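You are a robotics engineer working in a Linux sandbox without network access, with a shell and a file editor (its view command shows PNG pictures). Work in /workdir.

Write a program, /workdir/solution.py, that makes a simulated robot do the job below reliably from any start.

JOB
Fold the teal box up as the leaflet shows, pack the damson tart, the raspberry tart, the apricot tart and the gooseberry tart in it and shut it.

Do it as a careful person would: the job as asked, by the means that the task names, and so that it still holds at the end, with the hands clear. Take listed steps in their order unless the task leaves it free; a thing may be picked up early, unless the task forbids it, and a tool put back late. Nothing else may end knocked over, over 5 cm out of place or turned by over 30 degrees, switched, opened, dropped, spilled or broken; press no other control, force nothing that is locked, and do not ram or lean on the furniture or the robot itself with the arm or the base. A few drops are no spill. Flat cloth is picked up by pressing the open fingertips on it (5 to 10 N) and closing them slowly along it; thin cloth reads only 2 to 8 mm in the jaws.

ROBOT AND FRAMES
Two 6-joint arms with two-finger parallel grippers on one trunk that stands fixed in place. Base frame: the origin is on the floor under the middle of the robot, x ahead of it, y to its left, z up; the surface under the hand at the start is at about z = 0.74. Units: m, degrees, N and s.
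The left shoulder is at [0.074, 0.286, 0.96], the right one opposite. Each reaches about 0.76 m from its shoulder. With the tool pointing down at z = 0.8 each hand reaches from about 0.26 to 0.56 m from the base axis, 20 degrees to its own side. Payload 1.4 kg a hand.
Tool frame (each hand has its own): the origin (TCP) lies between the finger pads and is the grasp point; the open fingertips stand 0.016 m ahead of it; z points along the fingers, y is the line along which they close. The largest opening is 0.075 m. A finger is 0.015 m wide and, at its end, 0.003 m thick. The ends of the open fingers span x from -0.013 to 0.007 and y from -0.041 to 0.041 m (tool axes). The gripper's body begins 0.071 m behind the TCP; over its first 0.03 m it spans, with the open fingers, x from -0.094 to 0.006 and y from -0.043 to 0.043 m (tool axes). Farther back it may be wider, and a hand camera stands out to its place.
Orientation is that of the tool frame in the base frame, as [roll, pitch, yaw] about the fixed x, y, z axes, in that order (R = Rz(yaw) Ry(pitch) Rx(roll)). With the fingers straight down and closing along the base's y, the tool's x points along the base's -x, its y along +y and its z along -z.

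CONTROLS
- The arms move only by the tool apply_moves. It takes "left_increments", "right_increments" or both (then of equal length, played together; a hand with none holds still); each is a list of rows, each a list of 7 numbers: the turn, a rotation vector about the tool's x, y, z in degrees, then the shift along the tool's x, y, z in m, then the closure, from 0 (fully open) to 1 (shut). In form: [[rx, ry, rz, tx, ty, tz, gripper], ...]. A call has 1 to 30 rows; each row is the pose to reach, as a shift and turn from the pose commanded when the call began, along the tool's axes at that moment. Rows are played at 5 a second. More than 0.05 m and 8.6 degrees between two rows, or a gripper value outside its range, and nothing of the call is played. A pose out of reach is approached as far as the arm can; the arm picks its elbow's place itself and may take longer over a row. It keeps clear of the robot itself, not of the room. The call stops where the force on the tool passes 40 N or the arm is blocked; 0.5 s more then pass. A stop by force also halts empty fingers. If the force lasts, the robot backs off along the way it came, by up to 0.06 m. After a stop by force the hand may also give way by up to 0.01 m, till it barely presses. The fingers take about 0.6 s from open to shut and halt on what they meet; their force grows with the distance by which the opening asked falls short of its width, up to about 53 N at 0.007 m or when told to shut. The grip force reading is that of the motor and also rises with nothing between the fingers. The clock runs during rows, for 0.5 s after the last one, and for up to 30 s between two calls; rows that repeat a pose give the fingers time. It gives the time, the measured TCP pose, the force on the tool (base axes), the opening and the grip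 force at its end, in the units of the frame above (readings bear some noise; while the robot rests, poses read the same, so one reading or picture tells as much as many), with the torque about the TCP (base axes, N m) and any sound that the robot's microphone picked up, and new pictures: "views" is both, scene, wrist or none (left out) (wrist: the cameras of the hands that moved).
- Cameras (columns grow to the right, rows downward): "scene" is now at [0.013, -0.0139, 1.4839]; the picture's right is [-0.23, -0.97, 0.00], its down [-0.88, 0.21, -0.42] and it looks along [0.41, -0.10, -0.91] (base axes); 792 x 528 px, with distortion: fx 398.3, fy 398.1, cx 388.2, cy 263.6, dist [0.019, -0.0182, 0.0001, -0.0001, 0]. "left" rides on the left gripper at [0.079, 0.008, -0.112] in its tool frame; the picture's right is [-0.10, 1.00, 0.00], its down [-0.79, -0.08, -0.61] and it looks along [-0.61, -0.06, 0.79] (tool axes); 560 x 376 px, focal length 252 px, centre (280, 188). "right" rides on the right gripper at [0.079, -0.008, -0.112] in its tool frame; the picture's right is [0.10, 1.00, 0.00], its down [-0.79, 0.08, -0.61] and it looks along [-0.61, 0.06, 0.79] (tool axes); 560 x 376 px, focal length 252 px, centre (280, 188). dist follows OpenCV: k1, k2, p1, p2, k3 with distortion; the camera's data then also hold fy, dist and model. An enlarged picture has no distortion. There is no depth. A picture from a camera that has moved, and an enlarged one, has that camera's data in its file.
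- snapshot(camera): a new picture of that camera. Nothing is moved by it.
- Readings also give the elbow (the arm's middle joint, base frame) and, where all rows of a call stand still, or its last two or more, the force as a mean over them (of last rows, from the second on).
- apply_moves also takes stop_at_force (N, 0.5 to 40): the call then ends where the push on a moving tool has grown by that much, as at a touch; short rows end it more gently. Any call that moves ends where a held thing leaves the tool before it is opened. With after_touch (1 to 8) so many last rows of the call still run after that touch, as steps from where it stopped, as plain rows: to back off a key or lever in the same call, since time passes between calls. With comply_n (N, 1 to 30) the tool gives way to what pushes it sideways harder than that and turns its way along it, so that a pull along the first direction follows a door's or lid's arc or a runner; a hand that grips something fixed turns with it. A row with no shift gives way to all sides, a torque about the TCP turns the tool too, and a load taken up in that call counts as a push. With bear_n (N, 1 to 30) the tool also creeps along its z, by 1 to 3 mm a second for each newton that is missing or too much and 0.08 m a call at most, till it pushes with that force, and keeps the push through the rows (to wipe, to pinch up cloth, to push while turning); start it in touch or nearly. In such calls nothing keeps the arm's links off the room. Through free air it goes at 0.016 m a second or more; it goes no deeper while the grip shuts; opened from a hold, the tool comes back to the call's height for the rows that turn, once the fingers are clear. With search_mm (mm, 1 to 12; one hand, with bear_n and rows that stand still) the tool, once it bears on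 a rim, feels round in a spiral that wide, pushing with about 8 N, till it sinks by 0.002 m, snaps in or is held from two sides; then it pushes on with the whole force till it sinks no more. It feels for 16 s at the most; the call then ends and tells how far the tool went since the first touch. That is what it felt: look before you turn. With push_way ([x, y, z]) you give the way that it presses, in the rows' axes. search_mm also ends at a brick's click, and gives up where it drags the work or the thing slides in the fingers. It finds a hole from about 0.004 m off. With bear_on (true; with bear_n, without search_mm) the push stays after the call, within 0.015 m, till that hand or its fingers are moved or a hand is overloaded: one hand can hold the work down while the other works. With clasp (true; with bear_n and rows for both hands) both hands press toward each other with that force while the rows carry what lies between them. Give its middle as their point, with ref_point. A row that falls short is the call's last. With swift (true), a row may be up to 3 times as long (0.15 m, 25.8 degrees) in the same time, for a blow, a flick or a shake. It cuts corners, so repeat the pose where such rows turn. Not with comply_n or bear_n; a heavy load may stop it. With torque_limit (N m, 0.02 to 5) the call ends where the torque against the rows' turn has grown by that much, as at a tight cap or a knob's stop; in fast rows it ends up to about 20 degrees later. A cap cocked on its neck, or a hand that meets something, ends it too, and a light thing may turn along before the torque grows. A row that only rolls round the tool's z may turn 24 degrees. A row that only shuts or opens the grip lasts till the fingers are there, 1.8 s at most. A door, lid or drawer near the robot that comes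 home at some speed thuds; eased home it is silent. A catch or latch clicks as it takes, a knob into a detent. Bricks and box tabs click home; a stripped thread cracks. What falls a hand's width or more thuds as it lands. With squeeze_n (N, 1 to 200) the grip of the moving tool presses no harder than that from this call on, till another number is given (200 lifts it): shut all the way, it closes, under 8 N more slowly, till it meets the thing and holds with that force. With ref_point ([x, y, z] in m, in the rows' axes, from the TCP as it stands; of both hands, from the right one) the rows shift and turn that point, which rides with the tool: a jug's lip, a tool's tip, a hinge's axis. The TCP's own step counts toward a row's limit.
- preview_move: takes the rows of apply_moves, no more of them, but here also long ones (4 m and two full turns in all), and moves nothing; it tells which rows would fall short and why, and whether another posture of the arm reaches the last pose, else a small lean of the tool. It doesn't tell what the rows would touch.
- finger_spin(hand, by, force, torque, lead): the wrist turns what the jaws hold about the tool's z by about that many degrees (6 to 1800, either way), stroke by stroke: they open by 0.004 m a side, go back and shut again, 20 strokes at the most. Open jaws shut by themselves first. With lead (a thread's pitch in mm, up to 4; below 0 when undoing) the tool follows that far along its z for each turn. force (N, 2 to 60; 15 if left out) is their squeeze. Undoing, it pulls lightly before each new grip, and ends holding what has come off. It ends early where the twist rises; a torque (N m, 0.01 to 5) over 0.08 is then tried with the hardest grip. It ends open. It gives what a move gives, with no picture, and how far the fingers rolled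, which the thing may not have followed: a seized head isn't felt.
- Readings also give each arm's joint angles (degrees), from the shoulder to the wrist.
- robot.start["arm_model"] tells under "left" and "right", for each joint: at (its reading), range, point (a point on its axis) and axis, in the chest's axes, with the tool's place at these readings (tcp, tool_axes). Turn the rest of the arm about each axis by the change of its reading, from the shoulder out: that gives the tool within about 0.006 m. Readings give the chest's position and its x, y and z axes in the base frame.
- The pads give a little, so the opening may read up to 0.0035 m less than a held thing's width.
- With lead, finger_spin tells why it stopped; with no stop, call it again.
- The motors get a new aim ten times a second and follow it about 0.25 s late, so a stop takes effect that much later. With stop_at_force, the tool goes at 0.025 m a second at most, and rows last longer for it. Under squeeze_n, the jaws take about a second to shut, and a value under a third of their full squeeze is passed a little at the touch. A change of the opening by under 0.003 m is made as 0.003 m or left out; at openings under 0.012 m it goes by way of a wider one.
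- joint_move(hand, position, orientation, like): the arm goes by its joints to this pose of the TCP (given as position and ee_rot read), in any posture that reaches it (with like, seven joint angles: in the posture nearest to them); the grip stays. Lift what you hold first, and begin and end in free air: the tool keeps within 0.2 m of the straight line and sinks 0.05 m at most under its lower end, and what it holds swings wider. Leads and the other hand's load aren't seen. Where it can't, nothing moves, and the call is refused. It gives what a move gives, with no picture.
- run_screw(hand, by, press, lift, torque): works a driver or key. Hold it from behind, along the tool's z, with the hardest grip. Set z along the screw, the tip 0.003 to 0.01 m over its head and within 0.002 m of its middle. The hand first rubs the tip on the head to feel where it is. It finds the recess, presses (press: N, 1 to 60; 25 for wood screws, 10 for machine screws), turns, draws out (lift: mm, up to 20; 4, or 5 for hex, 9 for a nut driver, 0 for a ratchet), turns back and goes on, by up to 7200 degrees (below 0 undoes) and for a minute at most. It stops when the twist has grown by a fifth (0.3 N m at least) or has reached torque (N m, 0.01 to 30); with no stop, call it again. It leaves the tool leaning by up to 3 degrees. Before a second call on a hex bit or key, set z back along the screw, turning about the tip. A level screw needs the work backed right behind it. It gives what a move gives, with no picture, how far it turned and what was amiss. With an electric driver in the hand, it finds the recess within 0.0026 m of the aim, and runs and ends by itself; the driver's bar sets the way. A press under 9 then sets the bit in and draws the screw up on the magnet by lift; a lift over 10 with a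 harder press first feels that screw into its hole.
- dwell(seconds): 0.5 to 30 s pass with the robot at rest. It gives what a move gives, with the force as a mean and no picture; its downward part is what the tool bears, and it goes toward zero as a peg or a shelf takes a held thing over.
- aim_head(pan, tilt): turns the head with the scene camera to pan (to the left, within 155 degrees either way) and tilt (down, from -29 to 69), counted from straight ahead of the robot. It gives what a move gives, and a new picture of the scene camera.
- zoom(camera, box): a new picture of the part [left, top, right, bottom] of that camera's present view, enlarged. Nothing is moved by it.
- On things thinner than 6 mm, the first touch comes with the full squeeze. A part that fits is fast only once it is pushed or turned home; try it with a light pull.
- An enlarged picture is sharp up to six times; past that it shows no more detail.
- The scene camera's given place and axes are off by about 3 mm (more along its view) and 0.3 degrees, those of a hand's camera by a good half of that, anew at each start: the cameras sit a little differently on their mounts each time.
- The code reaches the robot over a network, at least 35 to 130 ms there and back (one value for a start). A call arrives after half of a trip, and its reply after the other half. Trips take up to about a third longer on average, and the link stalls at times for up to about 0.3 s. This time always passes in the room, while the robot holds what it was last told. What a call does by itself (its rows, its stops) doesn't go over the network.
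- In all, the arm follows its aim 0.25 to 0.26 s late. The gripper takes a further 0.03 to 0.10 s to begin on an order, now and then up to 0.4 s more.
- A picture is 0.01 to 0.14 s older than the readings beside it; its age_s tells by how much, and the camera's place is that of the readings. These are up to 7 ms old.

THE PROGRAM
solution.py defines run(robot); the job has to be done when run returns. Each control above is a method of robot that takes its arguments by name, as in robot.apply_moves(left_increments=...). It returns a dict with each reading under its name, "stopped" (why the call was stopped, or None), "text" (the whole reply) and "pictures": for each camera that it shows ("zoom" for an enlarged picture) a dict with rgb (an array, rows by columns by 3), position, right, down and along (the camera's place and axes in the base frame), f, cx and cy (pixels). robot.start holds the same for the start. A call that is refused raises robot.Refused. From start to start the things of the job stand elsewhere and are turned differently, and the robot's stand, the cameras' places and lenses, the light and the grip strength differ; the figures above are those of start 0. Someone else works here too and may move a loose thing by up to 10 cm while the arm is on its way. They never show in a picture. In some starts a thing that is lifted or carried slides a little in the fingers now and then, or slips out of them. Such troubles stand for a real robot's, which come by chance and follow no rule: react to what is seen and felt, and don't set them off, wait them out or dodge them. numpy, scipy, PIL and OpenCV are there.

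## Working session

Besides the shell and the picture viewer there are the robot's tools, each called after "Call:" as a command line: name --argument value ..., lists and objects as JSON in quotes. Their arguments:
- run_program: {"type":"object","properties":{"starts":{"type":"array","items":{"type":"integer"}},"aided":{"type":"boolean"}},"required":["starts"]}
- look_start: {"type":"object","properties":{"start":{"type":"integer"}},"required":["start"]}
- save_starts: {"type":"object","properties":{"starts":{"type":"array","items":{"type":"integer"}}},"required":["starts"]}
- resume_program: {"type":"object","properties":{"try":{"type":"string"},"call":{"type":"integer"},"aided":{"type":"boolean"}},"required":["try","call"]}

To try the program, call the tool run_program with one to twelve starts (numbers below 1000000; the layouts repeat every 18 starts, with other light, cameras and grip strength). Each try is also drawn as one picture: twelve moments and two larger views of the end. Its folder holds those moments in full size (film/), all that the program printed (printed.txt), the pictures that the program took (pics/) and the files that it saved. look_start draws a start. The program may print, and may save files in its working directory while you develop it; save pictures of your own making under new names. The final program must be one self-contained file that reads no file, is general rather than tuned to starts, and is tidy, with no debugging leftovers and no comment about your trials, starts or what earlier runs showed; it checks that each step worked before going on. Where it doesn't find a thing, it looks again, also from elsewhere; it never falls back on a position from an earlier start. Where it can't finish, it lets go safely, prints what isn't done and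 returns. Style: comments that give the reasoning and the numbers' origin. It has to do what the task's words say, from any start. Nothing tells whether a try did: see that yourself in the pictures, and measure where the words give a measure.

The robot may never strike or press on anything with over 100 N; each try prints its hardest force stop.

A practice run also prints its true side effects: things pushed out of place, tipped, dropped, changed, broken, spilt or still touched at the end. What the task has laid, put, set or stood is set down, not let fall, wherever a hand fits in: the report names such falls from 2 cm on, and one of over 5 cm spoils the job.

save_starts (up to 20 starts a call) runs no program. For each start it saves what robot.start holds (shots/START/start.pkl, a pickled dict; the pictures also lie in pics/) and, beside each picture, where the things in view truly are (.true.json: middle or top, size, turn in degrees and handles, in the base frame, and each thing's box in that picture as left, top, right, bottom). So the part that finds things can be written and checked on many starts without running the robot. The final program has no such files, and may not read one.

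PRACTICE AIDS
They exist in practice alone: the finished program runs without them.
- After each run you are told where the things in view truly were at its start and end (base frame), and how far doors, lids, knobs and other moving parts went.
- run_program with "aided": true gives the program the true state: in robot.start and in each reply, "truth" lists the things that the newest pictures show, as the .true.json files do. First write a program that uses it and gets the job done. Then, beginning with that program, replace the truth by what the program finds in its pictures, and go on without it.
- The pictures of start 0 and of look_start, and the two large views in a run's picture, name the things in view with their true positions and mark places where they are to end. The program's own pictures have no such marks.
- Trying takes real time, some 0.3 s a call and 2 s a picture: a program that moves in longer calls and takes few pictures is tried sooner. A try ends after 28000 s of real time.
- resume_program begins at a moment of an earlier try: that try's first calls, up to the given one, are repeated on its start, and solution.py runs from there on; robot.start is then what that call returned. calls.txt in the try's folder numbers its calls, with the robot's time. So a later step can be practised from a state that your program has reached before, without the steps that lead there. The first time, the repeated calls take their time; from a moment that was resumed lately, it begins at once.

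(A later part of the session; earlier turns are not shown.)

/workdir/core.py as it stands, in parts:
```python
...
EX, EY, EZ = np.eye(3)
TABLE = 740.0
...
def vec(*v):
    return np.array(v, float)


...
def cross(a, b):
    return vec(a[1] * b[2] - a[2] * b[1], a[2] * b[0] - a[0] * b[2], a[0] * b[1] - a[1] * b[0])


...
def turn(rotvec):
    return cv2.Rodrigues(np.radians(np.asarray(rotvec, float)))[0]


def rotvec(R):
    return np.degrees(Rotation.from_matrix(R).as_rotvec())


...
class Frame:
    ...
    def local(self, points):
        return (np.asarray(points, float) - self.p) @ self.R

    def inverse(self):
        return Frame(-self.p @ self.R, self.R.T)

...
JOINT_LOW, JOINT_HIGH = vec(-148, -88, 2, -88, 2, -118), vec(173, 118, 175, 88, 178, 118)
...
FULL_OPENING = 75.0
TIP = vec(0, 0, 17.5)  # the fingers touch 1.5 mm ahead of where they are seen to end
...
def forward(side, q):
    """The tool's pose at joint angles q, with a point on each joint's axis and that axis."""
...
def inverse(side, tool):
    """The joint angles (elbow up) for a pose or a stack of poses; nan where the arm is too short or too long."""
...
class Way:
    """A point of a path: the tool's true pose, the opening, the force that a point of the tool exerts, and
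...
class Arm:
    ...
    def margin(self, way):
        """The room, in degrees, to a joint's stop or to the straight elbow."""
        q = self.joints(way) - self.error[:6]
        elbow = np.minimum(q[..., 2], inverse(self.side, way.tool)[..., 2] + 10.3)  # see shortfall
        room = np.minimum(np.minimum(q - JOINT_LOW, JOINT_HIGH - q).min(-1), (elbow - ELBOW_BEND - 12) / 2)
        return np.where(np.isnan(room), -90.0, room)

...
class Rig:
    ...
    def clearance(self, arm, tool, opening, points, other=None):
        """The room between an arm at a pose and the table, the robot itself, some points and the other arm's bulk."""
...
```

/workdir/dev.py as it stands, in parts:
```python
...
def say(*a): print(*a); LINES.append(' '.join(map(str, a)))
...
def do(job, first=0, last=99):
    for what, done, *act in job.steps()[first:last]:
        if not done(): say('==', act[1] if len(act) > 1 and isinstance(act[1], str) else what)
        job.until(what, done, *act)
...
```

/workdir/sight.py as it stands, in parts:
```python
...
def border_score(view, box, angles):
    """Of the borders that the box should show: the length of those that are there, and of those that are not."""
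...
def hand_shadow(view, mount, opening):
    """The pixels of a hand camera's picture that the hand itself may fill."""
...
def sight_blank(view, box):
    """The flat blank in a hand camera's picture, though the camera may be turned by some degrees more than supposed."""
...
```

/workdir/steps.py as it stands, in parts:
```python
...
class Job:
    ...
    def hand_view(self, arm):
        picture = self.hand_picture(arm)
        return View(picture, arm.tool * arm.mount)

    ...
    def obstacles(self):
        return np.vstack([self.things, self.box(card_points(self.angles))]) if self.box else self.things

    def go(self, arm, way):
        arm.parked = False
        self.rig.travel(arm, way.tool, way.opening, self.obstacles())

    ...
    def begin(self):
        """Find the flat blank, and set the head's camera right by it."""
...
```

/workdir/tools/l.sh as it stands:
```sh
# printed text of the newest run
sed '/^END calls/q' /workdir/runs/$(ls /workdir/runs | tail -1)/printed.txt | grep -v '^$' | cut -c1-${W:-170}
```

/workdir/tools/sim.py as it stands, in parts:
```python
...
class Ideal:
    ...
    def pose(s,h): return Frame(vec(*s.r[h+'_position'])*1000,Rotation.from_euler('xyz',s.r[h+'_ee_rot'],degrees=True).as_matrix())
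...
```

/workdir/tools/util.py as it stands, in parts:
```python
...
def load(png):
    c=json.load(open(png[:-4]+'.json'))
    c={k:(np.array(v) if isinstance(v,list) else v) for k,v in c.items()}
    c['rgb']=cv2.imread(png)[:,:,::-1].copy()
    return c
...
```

```bash
cd /workdir; sh tools/l.sh | tail -40
```

```text
Run 057/058 (start 25): fingertip drag works (lag 34mm). Pinch with g12 failed to yield crease, g16 ok -> try lateral push ff. Hand-cam probe: tip x exact under load (readings show -10), real tip ~1.7mm lower than TIP.
tools/build.sh [RUN CALL] embeds state for resume; tools/p.sh prints last run.
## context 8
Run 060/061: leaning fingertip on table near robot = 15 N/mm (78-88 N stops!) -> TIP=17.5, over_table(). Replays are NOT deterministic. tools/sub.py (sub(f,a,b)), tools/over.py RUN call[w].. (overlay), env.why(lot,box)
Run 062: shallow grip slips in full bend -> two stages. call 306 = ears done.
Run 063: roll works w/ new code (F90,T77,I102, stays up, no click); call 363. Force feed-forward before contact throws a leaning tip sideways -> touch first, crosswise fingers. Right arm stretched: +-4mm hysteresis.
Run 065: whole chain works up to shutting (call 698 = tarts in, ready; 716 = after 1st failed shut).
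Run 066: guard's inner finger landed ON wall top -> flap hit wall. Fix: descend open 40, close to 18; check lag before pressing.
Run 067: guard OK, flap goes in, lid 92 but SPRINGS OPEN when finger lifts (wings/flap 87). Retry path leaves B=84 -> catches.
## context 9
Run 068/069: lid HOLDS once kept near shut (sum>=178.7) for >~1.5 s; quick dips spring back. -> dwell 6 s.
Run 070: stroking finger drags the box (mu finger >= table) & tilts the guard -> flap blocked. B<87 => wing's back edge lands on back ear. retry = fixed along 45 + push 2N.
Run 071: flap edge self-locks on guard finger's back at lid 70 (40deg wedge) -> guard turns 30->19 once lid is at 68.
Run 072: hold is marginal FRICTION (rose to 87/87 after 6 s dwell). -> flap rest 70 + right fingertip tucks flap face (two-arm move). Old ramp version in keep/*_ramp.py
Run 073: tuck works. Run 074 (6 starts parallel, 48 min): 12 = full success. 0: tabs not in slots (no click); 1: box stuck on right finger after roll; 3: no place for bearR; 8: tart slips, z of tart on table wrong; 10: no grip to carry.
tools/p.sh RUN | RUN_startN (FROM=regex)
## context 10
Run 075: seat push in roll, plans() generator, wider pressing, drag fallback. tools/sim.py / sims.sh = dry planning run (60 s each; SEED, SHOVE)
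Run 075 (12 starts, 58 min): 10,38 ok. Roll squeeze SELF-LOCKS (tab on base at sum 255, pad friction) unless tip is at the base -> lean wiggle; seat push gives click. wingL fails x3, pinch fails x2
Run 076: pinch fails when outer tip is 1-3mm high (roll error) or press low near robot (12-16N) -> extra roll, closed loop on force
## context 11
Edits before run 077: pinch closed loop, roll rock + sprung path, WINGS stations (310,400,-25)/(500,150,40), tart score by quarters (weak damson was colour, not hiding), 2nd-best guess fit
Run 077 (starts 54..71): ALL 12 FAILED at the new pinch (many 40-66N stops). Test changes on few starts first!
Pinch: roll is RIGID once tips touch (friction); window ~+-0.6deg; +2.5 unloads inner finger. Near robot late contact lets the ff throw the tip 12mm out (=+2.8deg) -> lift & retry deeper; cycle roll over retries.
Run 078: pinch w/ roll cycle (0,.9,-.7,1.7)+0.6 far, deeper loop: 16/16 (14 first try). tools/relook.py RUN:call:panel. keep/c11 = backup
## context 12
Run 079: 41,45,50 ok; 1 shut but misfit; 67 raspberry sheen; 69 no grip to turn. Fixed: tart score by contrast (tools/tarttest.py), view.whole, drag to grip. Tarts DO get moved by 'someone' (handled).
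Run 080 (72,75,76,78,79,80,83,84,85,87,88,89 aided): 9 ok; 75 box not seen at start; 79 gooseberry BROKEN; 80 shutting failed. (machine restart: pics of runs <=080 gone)
Run 081: head cam can be 9mm off -> level first. Tart soft: 45mm at 3N, 41 at 6N, no break by grip; closed fingers pressing on it break it.
Run 082 (resume 080_start80@728): shut held; but lid lags 3-5deg, tucker lags 3.4mm -> flap only 91-101 (marginal). -> push ff 2.5N +2mm; retry slides out to along 85; check after home
## context 13
Run 083: a flap that lands on the wall gets spread (rest 55, 39); then the tuck push only slides the box back (friction-limited). Need F>93 as the edge passes the wall.
Run 084: harder tuck only slides the box (slips at F~100). Lid lag = box pushed 6mm forward. -> left hand opens, 2nd finger is backstop. keep/c13 = before that
Run 085: spanning tuck works (F112-120, box unmoved)
Run 086: spoiled tuck is detected (lag 7), retry works. exp in keep/exp_shut.py
Run 087: tart breaks at 33mm/11N+, not at 38.5/7N nor by push-down -> jaws limited to 42mm. begin() ok on 75
tools/final.sh builds the final file
Run 088 FINAL file unaided (keep/final1), starts 90-100,104: 12/12 say done. 91: apricot slipped, fell 4cm into place; 96 slip; 40N stops in 90,97,98
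after 088: box check before the wall, no pause high up, squeeze 4
## context 15
Run 089 (final2) 8/12. runs 090-107 grip experiments: squeeze regulator erratic on tarts -> pure position grip; 'left the tool' stops are false alarms
Run 108 (dev, 115,114,109,111,116,8): new tart grip 12/12. 109: drag knocked sideR to 66 -> ears dragged in roll; 116: seat didn't slide (g37), retries make it worse; 114: tip ~3mm higher than believed (drag/bend fail)
Arm error: the 'foot shift' is really made by the joints and saturates at 10.3 deg of elbow (layout 6 L, 16 L) -> Arm.shortfall; tool shift is constant. Use ulimit/timeouts offline (4 GB RAM)
## context 16
Run 110: tab touches base at model z=3.74 (T=68 upright). LIGHT squeeze (10) + wipe down 12mm clicks the tabs with 13N. keep/roll_lib.py = helpers; tools/l.sh prints newest run
Run 111: top's SET decides (T_eq=(1.8 sT+180-sI)/2.8); wall's edge on the pad bends only the inner crease -> wipe with small opening, hold 8 s
Run 112: small wipe radius JAMS on the raised right ear (side 86, 30N+). Keep r~37 but tip on the face (r<45 at its lowest corner)
Run 113: wipe r~37 + hold + light stroke = click. Run 114: state with sets top29/inner71 can't be recovered by wiping
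Run 115: retry from top44/inner63 works (stays up)
Run 116 (dev aided 114,109,116,124,129,126,128,130,131,135,137,138): 11/12; roll fine in all (top 97). 114 failed at wings
#465 s95 (310 395 -25) front=90 back=27(30) bearR=89 wingR=86 bearL=88 wingL=13 clicks 2
[ 0.1 -0.1  1.1  6.   0.7  0.  32.9 -6.6 -3.7 -0.2 -0.6]
  main l6
hover q [-89.6  38.6 122.6 -16.7  12.2  -7.9] short [ 0. -0. -0.] astray [-0.9 -1.2 -1.1 -0.1 -0.3 -0.3]
  probe hover cam [-153.3  205.5   67.9] [-141.3  193.2   90.2] read [-132.6  200.5   65.9] [-120.5  188.4   88.2] plan [-132.7  199.2   65.4] [-120.8  187.    87.7] o28.
    main:l at [-96.9 210.1  71.1] e [ 0.1 -0.2  1.1] F [-0.  2. -3.] o10.1 g0 top=86 
around q [-84.3  41.4 125.6 -39.4  14.9   9.6] short [ 0. -0. -0.] astray [ 0.   0.2 -1.   0.1  0.   0. ]
  probe around cam [-118.   204.3   62.2] [-113.7  200.    70.3] read [-99.  212.1  67. ] [-94.7 207.8  75. ] plan [-99.1 212.4  66. ] [-94.8 208.1  74.1] o10.1 [20.7  5.
    main:l at [-96.9 210.1  70.9] e [ 0.1 -0.2  0.9] F [-1. -0. -0.] o0.0 g8  
shut q [-84.3  41.4 125.6 -39.4  14.9   9.6] short [ 0. -0. -0.] astray [ 0.   0.2 -0.8  0.1  0.   0. ]
  probe shut cam [-116.9  203.3   67.2] [-116.9  203.3   67.2] read [-96.9 210.1  70.9] [-96.9 210.1  70.9] plan [-96.9 210.3  70. ] [-96.9 210.3  70. ] o0.0 [23.3  7.2]
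    main:l at [-95.4 207.5  74.4] e [-0.3  0.1 -0.8] F [-1.  3. -2.] o0.0 g9  
out q [-84.2  40.5 126.5 -39.6  14.9   9.8] short [ 0. -0. -0.] astray [ 0.3 -0.3  0.9  0.1  0.1  0.1]
  probe out cam [-114.4  203.8   71.7] [-114.4  203.8   71.7] read [-95.4 207.5  74.3] [-95.4 207.5  74.3] plan [-95.1 207.4  75.3] [-95.1 207.4  75.3] o0.0 [25.7  2.4]
END calls 482 real 22s
```

```bash
cd /workdir && export OMP_NUM_THREADS=1 OPENBLAS_NUM_THREADS=1 && cat tools/recal.py | head -60; cat > /tmp/t.py <<'E'
exec(open('/workdir/core.py').read())
np.set_printoptions(precision=2, suppress=True, linewidth=200)
err=vec(0.1,-0.1,1.1,6,0.7,0,32.9,-6.6,-3.7,-0.2,-0.6)
for q in (vec(-89.6,38.6,122.6,-16.7,12.2,-7.9), vec(-84.3,41.4,125.6,-39.4,14.9,9.6)):
  for qq in (q, q+err[:6]):
    tool,pts,dirs=forward(1,qq)
    J=np.vstack([np.cross(dirs,tool.p-pts).T,dirs.T])
    dq=np.degrees(np.linalg.solve(J,np.r_[err[6:9],0,0,0]))
    d2=inverse(1,tool+err[6:9])-qq
    print(dq, 10.3/np.abs(dq).max(), d2, 10.3/np.abs(d2).max())
    for d in (dq*10.3/np.abs(dq).max(), d2*10.3/np.abs(d2).max(), np.clip(dq,-10.3,10.3), np.clip(d2,-10.3,10.3)):
        t2=forward(1,qq+d)[0]
        print('   ', (t2(TIP)-tool(TIP)-err[6:9])@turn(-25*EZ), rotvec(t2.R@tool.R.T))
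E
python3 /tmp/t.py; python3 -c "
import pickle,numpy as np
np.set_printoptions(precision=1, suppress=True, linewidth=200)
E=pickle.load(open('/workdir/tools/errors.pkl','rb'))
for k in sorted(E): print(k, E[k])
"
```

```text
# collects the sightings of the calibration of every run that still has its pictures -> /tmp/sight.pkl
import sys,glob,json,pickle,os
sys.path.insert(0,'/workdir/tools'); from util import load
exec(''.join(open('/workdir/'+f).read() for f in 'core.py model.py sight.py paths.py steps.py'.split()))
S0=pickle.load(open('/workdir/shots/0/start.pkl','rb'))
class Rb:
    def __init__(s,pics): s.start=S0; s.pics=pics; s.Refused=Failed
    def zoom(s,**k): return {'pictures':{'zoom':load(s.pics.pop(0))}}
    def aim_head(s,**k): return {**S0,'pictures':{'scene':load(s.scene)}}
OUT={}
for d in sys.argv[2:]:
    fs=sorted(glob.glob(d+'/pics/*zoom.png'))[:40]; hand=[f for f in fs if abs(json.load(open(f[:-3]+'json'))['cx']-280)<.6 and json.load(open(f[:-3]+'json'))['f']<300][:24]
    rb=Rb(fs[:4]); rb.scene=sorted(glob.glob(d+'/pics/*scene.png'))[1]; job=Job(rb); job.head.aim(GAZES[0]); job.box=job.head.level()
    if not job.box: print(d,'nobox'); continue
    job.left.parked=job.right.parked=True; job.look()
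    for arm,F in ((job.left,hand[:12]),(job.right,hand[12:])):
        M=forward(arm.side,arm.q)[0].inverse()*given_frame(S0['pictures'][arm.name]); shots=[]
        for f in F: p=load(f); shots.append((inverse(arm.side,given_frame(p)*M.inverse()),p))
        n=fit_arm(arm,shots,job.box); views=[View(p,None) for _,p in shots]; hidden=hand_shadow(views[0],arm.mount,FULL_OPENING); L=[]
        for (q,_),view in zip(shots,views):
            view.frame,view.teal[hidden]=arm.true(q)*arm.mount,np.nan; seen,cert=sight_blank(view,job.box)
            lever=np.eye(6); lever[:3,3:]=np.radians(np.cross(np.eye(3),seen.p-arm.true(q).p)).T
            s=arm.true(q).inverse()*seen; L.append((q,s.p,s.R,np.linalg.inv(np.linalg.cholesky(4*np.linalg.inv(cert)+lever@np.diag(VIEW_NOISE**2)@lever.T))))
        OUT[os.path.basename(d),arm.name]=dict(L=L,box=(job.box.p,job.box.R),error=arm.error,n=n)
pickle.dump(OUT,open(sys.argv[1],'wb'))
[  5.19   0.23   7.25 -27.03   3.02  20.01] 0.38103318197944147 [  5.27   1.3    4.96 -21.69   3.64  15.9 ] 0.4747944389253004
    [-19.85  -5.4    3.6 ] [ 0.01 -0.18  0.05]
    [-17.56  -3.56   0.33] [-0.02  0.26 -0.09]
    [  9.76 -31.14 -12.59] [-7.12  1.31 -1.43]
    [  5.63 -19.6  -14.01] [-5.87  1.67 -1.08]
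[  5.37  -0.36   7.93 -28.17   2.56  21.13] 0.36568267751280464 [  5.45   1.01   5.62 -23.48   3.31  17.4 ] 0.43864906695640443
    [-20.38  -5.47   3.65] [ 0.01 -0.16  0.05]
    [-18.76  -3.85   0.26] [-0.02  0.27 -0.1 ]
    [ 10.78 -35.27 -10.16] [-7.19  1.36 -1.9 ]
    [  6.77 -24.24 -13.94] [-6.2   1.89 -1.54]
[  5.22   1.99   3.   -16.94   4.13  12.38] 0.607869687702913 [  5.25   2.12   1.76 -13.17   4.42   9.71] 0.7821405319098123
    [-12.3   -3.96   3.12] [-0.   -0.34  0.08]
    [-7.29 -1.42  0.26] [ 0.    0.13 -0.03]
    [  3.21 -12.17  -6.41] [-4.51  0.55 -0.12]
    [ 1.17 -4.67 -4.23] [-2.82  0.54  0.  ]
[  5.37   1.83   3.67 -19.     3.82  14.01] 0.5421033213778956 [  5.4    2.15   2.24 -15.12   4.2   11.25] 0.6812040513274835
    [-14.5   -4.33   3.28] [-0.   -0.29  0.08]
    [-10.66  -2.12   0.33] [ 0.    0.18 -0.05]
    [  3.95 -16.58  -8.09] [-4.94  1.   -0.46]
    [ 1.8  -8.3  -6.79] [-3.8   1.02 -0.19]
(0, 'left') [-0.2  0.1  0.1 -1.6  0.3 -1.6 -8.8 -6.7 -0.3  0.2 -1. ]
(0, 'right') [ 0.1  0.4 -0.  -0.8 -0.1  4.2 -4.1 -6.6 -1.3 -0.2 -1.5]
(1, 'left') [ 0.8  0.8 -0.1  1.5  2.5 -3.6  5.  -5.1 -1.3 -0.1 -1.2]
(1, 'right') [  0.1   0.1  -0.1  -3.3   0.   -0.3 -13.9  -0.9   1.2  -0.   -1. ]
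(2, 'left') [ 0.5  0.3  0.2  2.6  1.3  0.8  7.3 -2.1 -1.1 -0.2 -1. ]
(2, 'right') [  1.    0.4  -0.6  -2.5   4.7   1.9 -18.5   2.6  -0.4   0.1  -1.2]
(3, 'left') [ -0.8   0.3   0.   -0.3  -1.2  -0.7 -12.1  -2.9  -0.5   0.   -1. ]
(3, 'right') [ -0.   -0.3  -0.3  -2.9  -0.8   1.3 -21.1  -3.9  -0.    0.1  -0.5]
(4, 'left') [ -0.4  -0.    0.7  -2.7   0.8   1.8 -10.6  -7.4   1.1   0.   -1. ]
(4, 'right') [ 0.7  0.7  0.5  0.1  1.   4.4  3.6 -7.4  0.5 -0.  -1.5]
(5, 'left') [-0.9  0.5 -0.1  2.7 -3.6  0.4 12.5  0.8 -1.9  0.1 -1. ]
(5, 'right') [ -0.1   0.2  -0.   -3.3   0.5  -3.2 -13.8  -0.    1.8   0.2  -0.9]
(6, 'left') [ 0.  -0.   1.1  6.   0.7 -0.  33.1 -7.1 -3.7 -0.2 -0.7]
(6, 'right') [-0.   0.2  0.3  0.6 -0.5 -2.8  7.5 -2.  -2.1  0.2 -1. ]
(7, 'left') [ 0.5  0.9 -0.6 -0.4  1.7  2.6 -7.4  3.2  0.1 -0.2 -1.2]
(7, 'right') [  0.6   0.5  -0.8  -3.3   1.6  -4.4 -20.4   5.7   0.1   0.7  -0.7]
(8, 'left') [-0.4  0.4  0.2  2.1 -0.4  1.2 16.7 -1.3 -1.2  0.2 -0.9]
(8, 'right') [ 0.8  0.   0.4  0.8  1.5 -1.8 15.   0.3  1.2  0.2 -0.6]
(9, 'left') [  0.4  -0.2  -0.4  -1.8   1.2   3.1 -14.6  -0.6  -1.1  -0.1  -0.4]
(9, 'right') [-0.5  1.1 -0.1 -0.5 -1.4 -3.  -7.5 -1.2  1.2 -0.1 -1.6]
(10, 'left') [ 0.3 -0.1  0.3 -0.4  0.4  3.9  1.1  0.2  0.  -0.2 -0.7]
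(10, 'right') [ 0.2  0.3  0.4  0.8  0.6 -0.8  5.6 -1.8 -0.5  0.4 -1.1]
(11, 'left') [-0.2  0.3  0.5 -2.4 -1.  -1.7 -7.   0.5  0.6 -0.1 -1.1]
(11, 'right') [-0.   0.4  0.3  0.9  0.4 -3.9  2.8  2.9 -2.6  0.2 -1.4]
(12, 'left') [-0.2  0.3  0.2 -1.8  0.6 -0.1 -9.9 -6.2  1.5  0.1 -1.1]
(12, 'right') [ 1.4 -0.1 -0.3  2.1  3.7 -2.5  6.3  0.7 -4.4  0.1 -0.8]
(13, 'left') [ 0.1  0.3  0.2  0.8 -1.   1.7  7.9  1.  -2.1  0.  -1.1]
(13, 'right') [-0.1 -0.2  0.  -0.6  0.5  2.6 -1.7 -2.6  0.6 -0.1 -0.7]
(14, 'left') [-0.   0.4 -0.1  2.8 -0.3 -2.7 14.5  3.  -3.6  0.3 -1.1]
(14, 'right') [ 1.   0.2  0.3 -1.1  2.5  0.4  2.4  4.2 -0.3  0.3 -1.2]
(15, 'left') [ 0.4 -0.2  0.4 -2.   0.7 -3.3 -8.6 -6.2  1.3  0.1 -0.5]
(15, 'right') [-0.4  0.6 -0.6 -0.4 -0.  -1.5 -7.9 -0.8 -2.4  0.3 -1.1]
(16, 'left') [ 0.9 -0.1  0.3  5.4  1.4 -2.4 23.8 -2.3 -7.3  0.3 -0.9]
(16, 'right') [-0.5  0.5  0.2 -1.9  1.   1.1 -9.7  1.1  2.1  0.  -1.1]
(17, 'left') [ 0.5 -0.1 -0.2  1.2  1.6  4.1  6.4  0.9 -1.3 -0.2 -0.4]
(17, 'right') [-0.3  0.2 -0.5  3.3 -0.5 -2.4 12.1  2.1 -3.2  0.1 -0.7]
```

```bash
cd /workdir && grep -n "^def \|^class \|^    def " sight.py; sed -n '/^def sight_blank/,/^class Head/p' sight.py | head -90; ls /tmp/*.pkl; cat tools/build.sh tools/p.sh
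```

```text
5:def given_frame(picture):
10:class View:
13:    def __init__(self, picture, frame):
24:    def project(self, points):
28:    def at(self, image, points):
33:    def steps(self, image, points, normals, reach, fits):
52:def across_sight(eye, points, tangents):
57:def robust_step(slopes, offsets, noise, spread, drift):
72:def make_chart():
80:def make_rims():
96:def shows_teal(eye, frames, points):
113:def teal_borders(eye, box, angles, names=PANELS):
126:def border_score(view, box, angles):
138:def fit_box(view, box, angles, reaches, spread, loose=(), names=PANELS):
167:def blobs(mask, least):
173:def grown(mask, cells):
177:class TableMap:
182:    def __init__(self, view):
189:    def cells(self, points):
194:    def cover(self, box, angles):
201:    def teal_patch(self):
206:    def find_box(self, angles, near=None):
223:    def astray(self, box, angles, before):
228:    def survey(self, box, angles, extent=None):
251:def sight_box(view, box, angles, guesses):
258:    def worth(fit):
276:def tints(rgb):
282:def find_tart(view, name, middle, reach, cell, table):
293:    def like(colour):
298:    def means(image, inner, outer):
318:class Head:
321:    def __init__(self, rig):
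324:    def aim(self, gaze):
329:    def view(self, points=None, margin=15):
345:    def level(self):
363:def make_finger_edges():
377:def camera_mount(pictures, given):
393:def hand_shadow(view, mount, opening):
402:def sight_blank(view, box):
415:def difference(a, b):
420:def fit_arm(arm, shots, box):
def sight_blank(view, box):
    """The flat blank in a hand camera's picture, though the camera may be turned by some degrees more than supposed."""
    points, normals, _ = teal_borders(view.frame.p, box, {})
    probes = (points[::3] + vec(-15, -5, 5, 15)[:, None, None] * normals[::3]) - view.frame.p
    turns = [view.frame.R @ turn(angles) @ view.frame.R.T for angles in np.mgrid[-9:10:1.5, -9:10:1.5, -6:7:3].reshape(3, -1).T]
    scores = [np.nansum((view.at(view.teal, probes @ R.T + view.frame.p) - 0.5) * vec(1, 1, -1, -1)[:, None]) for R in turns]
    R = turns[int(np.argmax(scores))]
    return fit_box(view, Frame(view.frame.p + R @ (box.p - view.frame.p), R @ box.R), {}, (12, 8, 5, 3, 2, 2), vec(30, 30, 15, 4, 4, 4))[::2]


VIEW_NOISE = vec(0.5, 0.5, 0.4, 0.12, 0.12, 0.12)


def difference(a, b):
    """The shift and the turn that take pose b to pose a."""
    return np.append(a.p - b.p, rotvec(a.R @ b.R.T))


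def fit_arm(arm, shots, box):
    """Set an arm's errors and its camera's mount from shots (angles read, picture) of the blank.

    Gives the number of shots that agree with them.
    """
    q, picture = shots[0]
    arm.mount = camera_mount([picture for _, picture in shots], forward(arm.side, q)[0].inverse() * given_frame(picture))
    views = [View(picture, None) for _, picture in shots]
    hidden = hand_shadow(views[0], arm.mount, FULL_OPENING)
    for _ in range(2):
        sightings = []
        for (q, _), view in zip(shots, views):
            view.frame, view.teal[hidden] = arm.true(q) * arm.mount, np.nan
            seen, certainty = sight_blank(view, box)
            # The joints' friction puts each pose off a little, which counts the more the farther the blank is.
            lever = np.eye(6)
            lever[:3, 3:] = np.radians(np.cross(np.eye(3), seen.p - arm.true(q).p)).T
            doubt = 4 * np.linalg.inv(certainty) + lever @ np.diag(VIEW_NOISE ** 2) @ lever.T
            sightings.append((q, arm.true(q).inverse() * seen, np.linalg.inv(np.linalg.cholesky(doubt))))

        def misfits(error):
            arm.correct(error)
            return np.array([weight @ difference(arm.true(q) * seen, box) for q, seen, weight in sightings])

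        for loss in ("soft_l1", "cauchy"):
            arm.correct(least_squares(lambda error: np.append(misfits(error), (error - USUAL_ERROR) / ERROR_SPREAD),
                                      arm.error, loss=loss, f_scale=2).x)
    return int((np.abs(misfits(arm.error)).max(1) < 4.5).sum())
/tmp/D.pkl
/tmp/E.pkl
/tmp/cal1.pkl
/tmp/s0.pkl
# usage: build.sh [RUN CALL]
cd /workdir && python3 - "$@" <<'P'
import sys,glob,pickle
t='\nSTATE = None\n'
if len(sys.argv)>2:
    S=pickle.load(open(glob.glob('runs/%s%s'%(sys.argv[1],'' if 'start' in sys.argv[1] else '*'))[0]+'/states.pkl','rb')); t='\nSTATE = %r\nCALL = %s\n'%(S[int(sys.argv[2])],sys.argv[2])
s=''.join(open(f).read() for f in 'core.py model.py sight.py paths.py steps.py dev.py exp.py'.split())+t
open('solution.py','w').write(s); exec(s)
P
# printed text of the newest run (or of runs/$1*), one line a step; FROM=regex starts at that step
for n in ${@:-$(ls /workdir/runs | tail -1 | cut -c1-3)}; do for d in /workdir/runs/${n}*/; do case $n in *start*) [ $(basename $d) = $n ] || continue;; esac; echo "--- $(basename $d)"; sed '/^END calls/q' $d/printed.txt | grep -v '^$' | python3 -c "
import sys,re,os
out=''
for l in sys.stdin:
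    l=l.rstrip()[:200]; l=re.sub(r'^(raising|turning|rolling|loosening|folding|packing|shutting|learning) the [a-z ]*: ','!! ',l); out+=('\n'+l) if l.startswith(('==','    ','END','FAILED','Trace')) else ' '+l.strip()
out=re.sub(r'== (packing the|rolling the|raising the|learning the|shutting the) (\w+)( tart| wall over| wall| arm)?',r'== \2',out).replace('== ','')
m=re.search('^'+os.environ.get('FROM','sideL'),out,re.M); print(out[m.start() if m else 0:])"; done; done
```

```bash
cd /workdir && cat > exp.py <<'E'
def main(job):
    job.begin(); do(job, 0, 1); arm, rig = job.left, job.rig; print(arm.error)
    random, points, found = np.random.default_rng(1), job.obstacles(), []
    for _ in range(200000):
        q = random.uniform(JOINT_LOW + 8, JOINT_HIGH - 8); q[4] = random.uniform(8, 35) if random.random() < .7 else random.uniform(145, 172)
        if not -130 < q[0] < 70: continue
        tool = arm.pose(q); cam = tool * arm.mount; p = cam.local(job.box((0, 60, 0)))
        if 200 < p[2] < 430 and abs(p[0]) < .5 * p[2] and -.55 * p[2] < p[1] < 0 and cam.p[2] - TABLE > .5 * np.linalg.norm(p) and tool(TIP)[2] > TABLE + 70 \
                and arm.margin(Way(tool)) > 5 and rig.clearance(arm, tool, FULL_OPENING, points) > 40:
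            found.append(q)
            if len(found) >= 30: break
    tour = [arm.q]
    while found: tour.append(found.pop(int(np.argmin([np.abs(q - tour[-1]).max() for q in found]))))
    L = []
    for q in tour[1:]:
        try: job.go(arm, Way(arm.pose(q), FULL_OPENING))
        except Exception as e: print(e); continue
        view = job.hand_view(arm); view.teal[hand_shadow(view, arm.mount, FULL_OPENING)] = np.nan
        seen, cert = sight_blank(view, job.box); tool = job.box * seen.inverse() * arm.tool
        L.append((arm.q, tool.p, tool.R, border_score(view, seen, {}), cert, seen.p - arm.tool.p))
    pickle.dump((arm.error, L), open('sing.pkl', 'wb')); say(len(L))
E
sh tools/build.sh
```

```text
(no output)
```

Call:
run_program --starts '[6,16]'

```text
start 6: the program ran to its end; ended at 219 s after 145 calls; force stops 0; side effects: none; picture: runs/118_start6/film.png
truly, at the start (base frame, m): teal box middle [0.347, 0.221, 0.741], turned -36.0 degrees; damson tart middle [0.572, -0.27, 0.761], turned 91.0 degrees; teal box inside top [0.348, 0.222, 0.743], turned -36.0 degrees; raspberry tart middle [0.57, -0.186, 0.761], turned 114.0 degrees; apricot tart middle [0.482, -0.272, 0.761], turned 137.0 degrees; gooseberry tart middle [0.48, -0.188, 0.761], turned 160.0 degrees; teal box inner wall middle [0.249, 0.088, 0.741], turned to 0.0 degrees (shut 90.0, open 0.0); teal box wall top middle [0.265, 0.109, 0.741], turned to -0.0 degrees (shut 90.0, open 0.0); teal box front wall middle [0.282, 0.132, 0.741], turned to -0.0 degrees (shut 90.0, open 0.0); teal box right front ear middle [0.366, 0.068, 0.741], turned to -0.0 degrees (shut 90.0, open 0.0); teal box left front ear middle [0.195, 0.193, 0.741], turned to -0.0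 degrees (shut 90.0, open 0.0); teal box right side middle [0.432, 0.158, 0.741], turned to 0.0 degrees (shut 90.0, open 0.0); teal box left side middle [0.262, 0.283, 0.741], turned to 0.0 degrees (shut 90.0, open 0.0); teal box back wall middle [0.413, 0.31, 0.741], turned to -0.0 degrees (shut 90.0, open 0.0); teal box right back ear middle [0.497, 0.247, 0.741], turned to 0.0 degrees (shut 90.0, open 0.0); teal box left back ear middle [0.327, 0.372, 0.741], turned to 0.0 degrees (shut 90.0, open 0.0)
truly, at the end (base frame, m): teal box middle [0.347, 0.221, 0.741], turned -36.0 degrees; damson tart middle [0.572, -0.27, 0.761], turned 91.0 degrees; teal box inside top [0.348, 0.222, 0.743], turned -36.0 degrees; raspberry tart middle [0.57, -0.186, 0.761], turned 114.0 degrees; apricot tart middle [0.482, -0.272, 0.761], turned 137.0 degrees; gooseberry tart middle [0.48, -0.188, 0.761], turned 160.0 degrees; teal box right side middle [0.432, 0.158, 0.741], turned to 0.0 degrees (shut 90.0, open 0.0); teal box right front ear middle [0.366, 0.068, 0.741], turned to -0.0 degrees (shut 90.0, open 0.0); teal box front wall middle [0.282, 0.132, 0.741], turned to -0.0 degrees (shut 90.0, open 0.0); teal box wall top middle [0.265, 0.109, 0.741], turned to -0.0 degrees (shut 90.0, open 0.0); teal box right back ear middle [0.497, 0.247, 0.741], turned to 0.0 degrees (shut 90.0, open 0.0); teal box back wall middle [0.413, 0.31, 0.741], turned to -0.0 degrees (shut 90.0, open 0.0); teal box inner wall middle [0.249, 0.088, 0.741], turned to 0.0 degrees (shut 90.0, open 0.0); teal box left side middle [0.262, 0.283, 0.741], turned to 0.0 degrees (shut 90.0, open 0.0); teal box left front ear middle [0.195, 0.193, 0.741], turned to -0.0 degrees (shut 90.0, open 0.0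); teal box left back ear middle [0.327, 0.372, 0.741], turned to 0.0 degrees (shut 90.0, open 0.0)
truly, parts that move: teal box inner wall turns from 90 (shut) to 0 (open) degrees: 0 at the start, 0 to 0 on the way, 0 at the end; teal box wall top turns from 90 (shut) to 0 (open) degrees: -0 at the start, -0 to -0 on the way, -0 at the end; teal box front wall turns from 90 (shut) to 0 (open) degrees: -0 at the start, -0 to -0 on the way, -0 at the end; teal box right front ear turns from 90 (shut) to 0 (open) degrees: -0 at the start, -0 to -0 on the way, -0 at the end; teal box left front ear turns from 90 (shut) to 0 (open) degrees: -0 at the start, -0 to -0 on the way, -0 at the end; teal box right side turns from 90 (shut) to 0 (open) degrees: 0 at the start, 0 to 0 on the way, 0 at the end; teal box left side turns from 90 (shut) to 0 (open) degrees: 0 at the start, 0 to 0 on the way, 0 at the end; teal box back wall turns from 90 (shut) to 0 (open) degrees: -0 at the start, -0 to -0 on the way, -0 at the end




















































































































































































































































































































































































































































































































































































































































































































































































































































































































































































































































































































































































































































































































































































































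












































































































































































































































































































































































































































































































































































































































































































































































































































































































































































































































































































































































30

start 16: the program ran to its end; ended at 214 s after 146 calls; force stops 0; side effects: none; picture: runs/118_start16/film.png
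truly, at the start (base frame, m): teal box middle [0.35, 0.087, 0.741], turned 52.0 degrees; damson tart middle [0.505, -0.209, 0.761], turned 157.0 degrees; teal box inside top [0.349, 0.088, 0.743], turned 52.0 degrees; raspberry tart middle [0.427, -0.176, 0.761], turned -180.0 degrees; apricot tart middle [0.47, -0.292, 0.761], turned -157.0 degrees; gooseberry tart middle [0.392, -0.259, 0.761], turned -134.0 degrees; teal box back wall middle [0.262, 0.154, 0.741], turned to -0.0 degrees (shut 90.0, open 0.0); teal box left side middle [0.285, 0.003, 0.741], turned to 0.0 degrees (shut 90.0, open 0.0); teal box right side middle [0.415, 0.17, 0.741], turned to -0.0 degrees (shut 90.0, open 0.0); teal box left back ear middle [0.198, 0.07, 0.741], turned to 0.0 degrees (shut 90.0, open 0.0); teal box front wall middle [0.438, 0.019, 0.741], turned to -0.0 degrees (shut 90.0, open 0.0); teal box right back ear middle [0.327, 0.237, 0.741], turned to 0.0 degrees (shut 90.0, open 0.0); teal box wall top middle [0.459, 0.002, 0.741], turned to 0.0 degrees (shut 90.0, open 0.0); teal box left front ear middle [0.375, -0.066, 0.741], turned to -0.0 degrees (shut 90.0, open 0.0); teal box right front ear middle [0.503, 0.101, 0.741], turned to -0.0 degrees (shut 90.0, open 0.0); teal box inner wall middle [0.481, -0.014, 0.741], turned to 0.0 degrees (shut 90.0, open 0.0)
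truly, at the end (base frame, m): teal box middle [0.35, 0.087, 0.741], turned 52.0 degrees; damson tart middle [0.505, -0.209, 0.761], turned 157.0 degrees; teal box inside top [0.349, 0.088, 0.743], turned 52.0 degrees; raspberry tart middle [0.427, -0.176, 0.761], turned -180.0 degrees; apricot tart middle [0.47, -0.292, 0.761], turned -157.0 degrees; gooseberry tart middle [0.392, -0.259, 0.761], turned -134.0 degrees; teal box lid middle [0.179, 0.219, 0.741], turned to -0.0 degrees (shut 90.0, open 0.0); teal box back wall middle [0.262, 0.154, 0.741], turned to -0.0 degrees (shut 90.0, open 0.0); teal box right lid wing middle [0.235, 0.296, 0.741], turned to 0.0 degrees (shut 90.0, open 0.0); teal box right back ear middle [0.327, 0.237, 0.741], turned to 0.0 degrees (shut 90.0, open 0.0); teal box left lid wing middle [0.118, 0.145, 0.741], turned to 0.0 degrees (shut 90.0, open 0.0); teal box left back ear middle [0.198, 0.07, 0.741], turned to 0.0 degrees (shut 90.0, open 0.0); teal box right side middle [0.415, 0.17, 0.741], turned to -0.0 degrees (shut 90.0, open 0.0); teal box left side middle [0.285, 0.003, 0.741], turned to 0.0 degrees (shut 90.0, open 0.0); teal box front wall middle [0.438, 0.019, 0.741], turned to -0.0 degrees (shut 90.0, open 0.0); teal box right front ear middle [0.503, 0.101, 0.741], turned to -0.0 degrees (shut 90.0, open 0.0)
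truly, parts that move: teal box back wall turns from 90 (shut) to 0 (open) degrees: -0 at the start, -0 to -0 on the way, -0 at the end; teal box left side turns from 90 (shut) to 0 (open) degrees: 0 at the start, 0 to 0 on the way, 0 at the end; teal box right side turns from 90 (shut) to 0 (open) degrees: -0 at the start, -0 to -0 on the way, -0 at the end; teal box left back ear turns from 90 (shut) to 0 (open) degrees: 0 at the start, 0 to 0 on the way, 0 at the end; teal box front wall turns from 90 (shut) to 0 (open) degrees: -0 at the start, -0 to -0 on the way, -0 at the end; teal box right back ear turns from 90 (shut) to 0 (open) degrees: 0 at the start, 0 to 0 on the way, 0 at the end; teal box wall top turns from 90 (shut) to 0 (open) degrees: 0 at the start, 0 to 0 on the way, 0 at the end; teal box left front ear turns from 90 (shut) to 0 (open) degrees: -0 at the start, -0 to -0 on the way, -0 at the end


























































































































































































































































































































































































































































































































































































































































































































































































































































































































































































































































































































































































































































































































































































































































































































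






































































































































































































































































































































































































































































































































































































































































































































































































































































































































































































































































30
```

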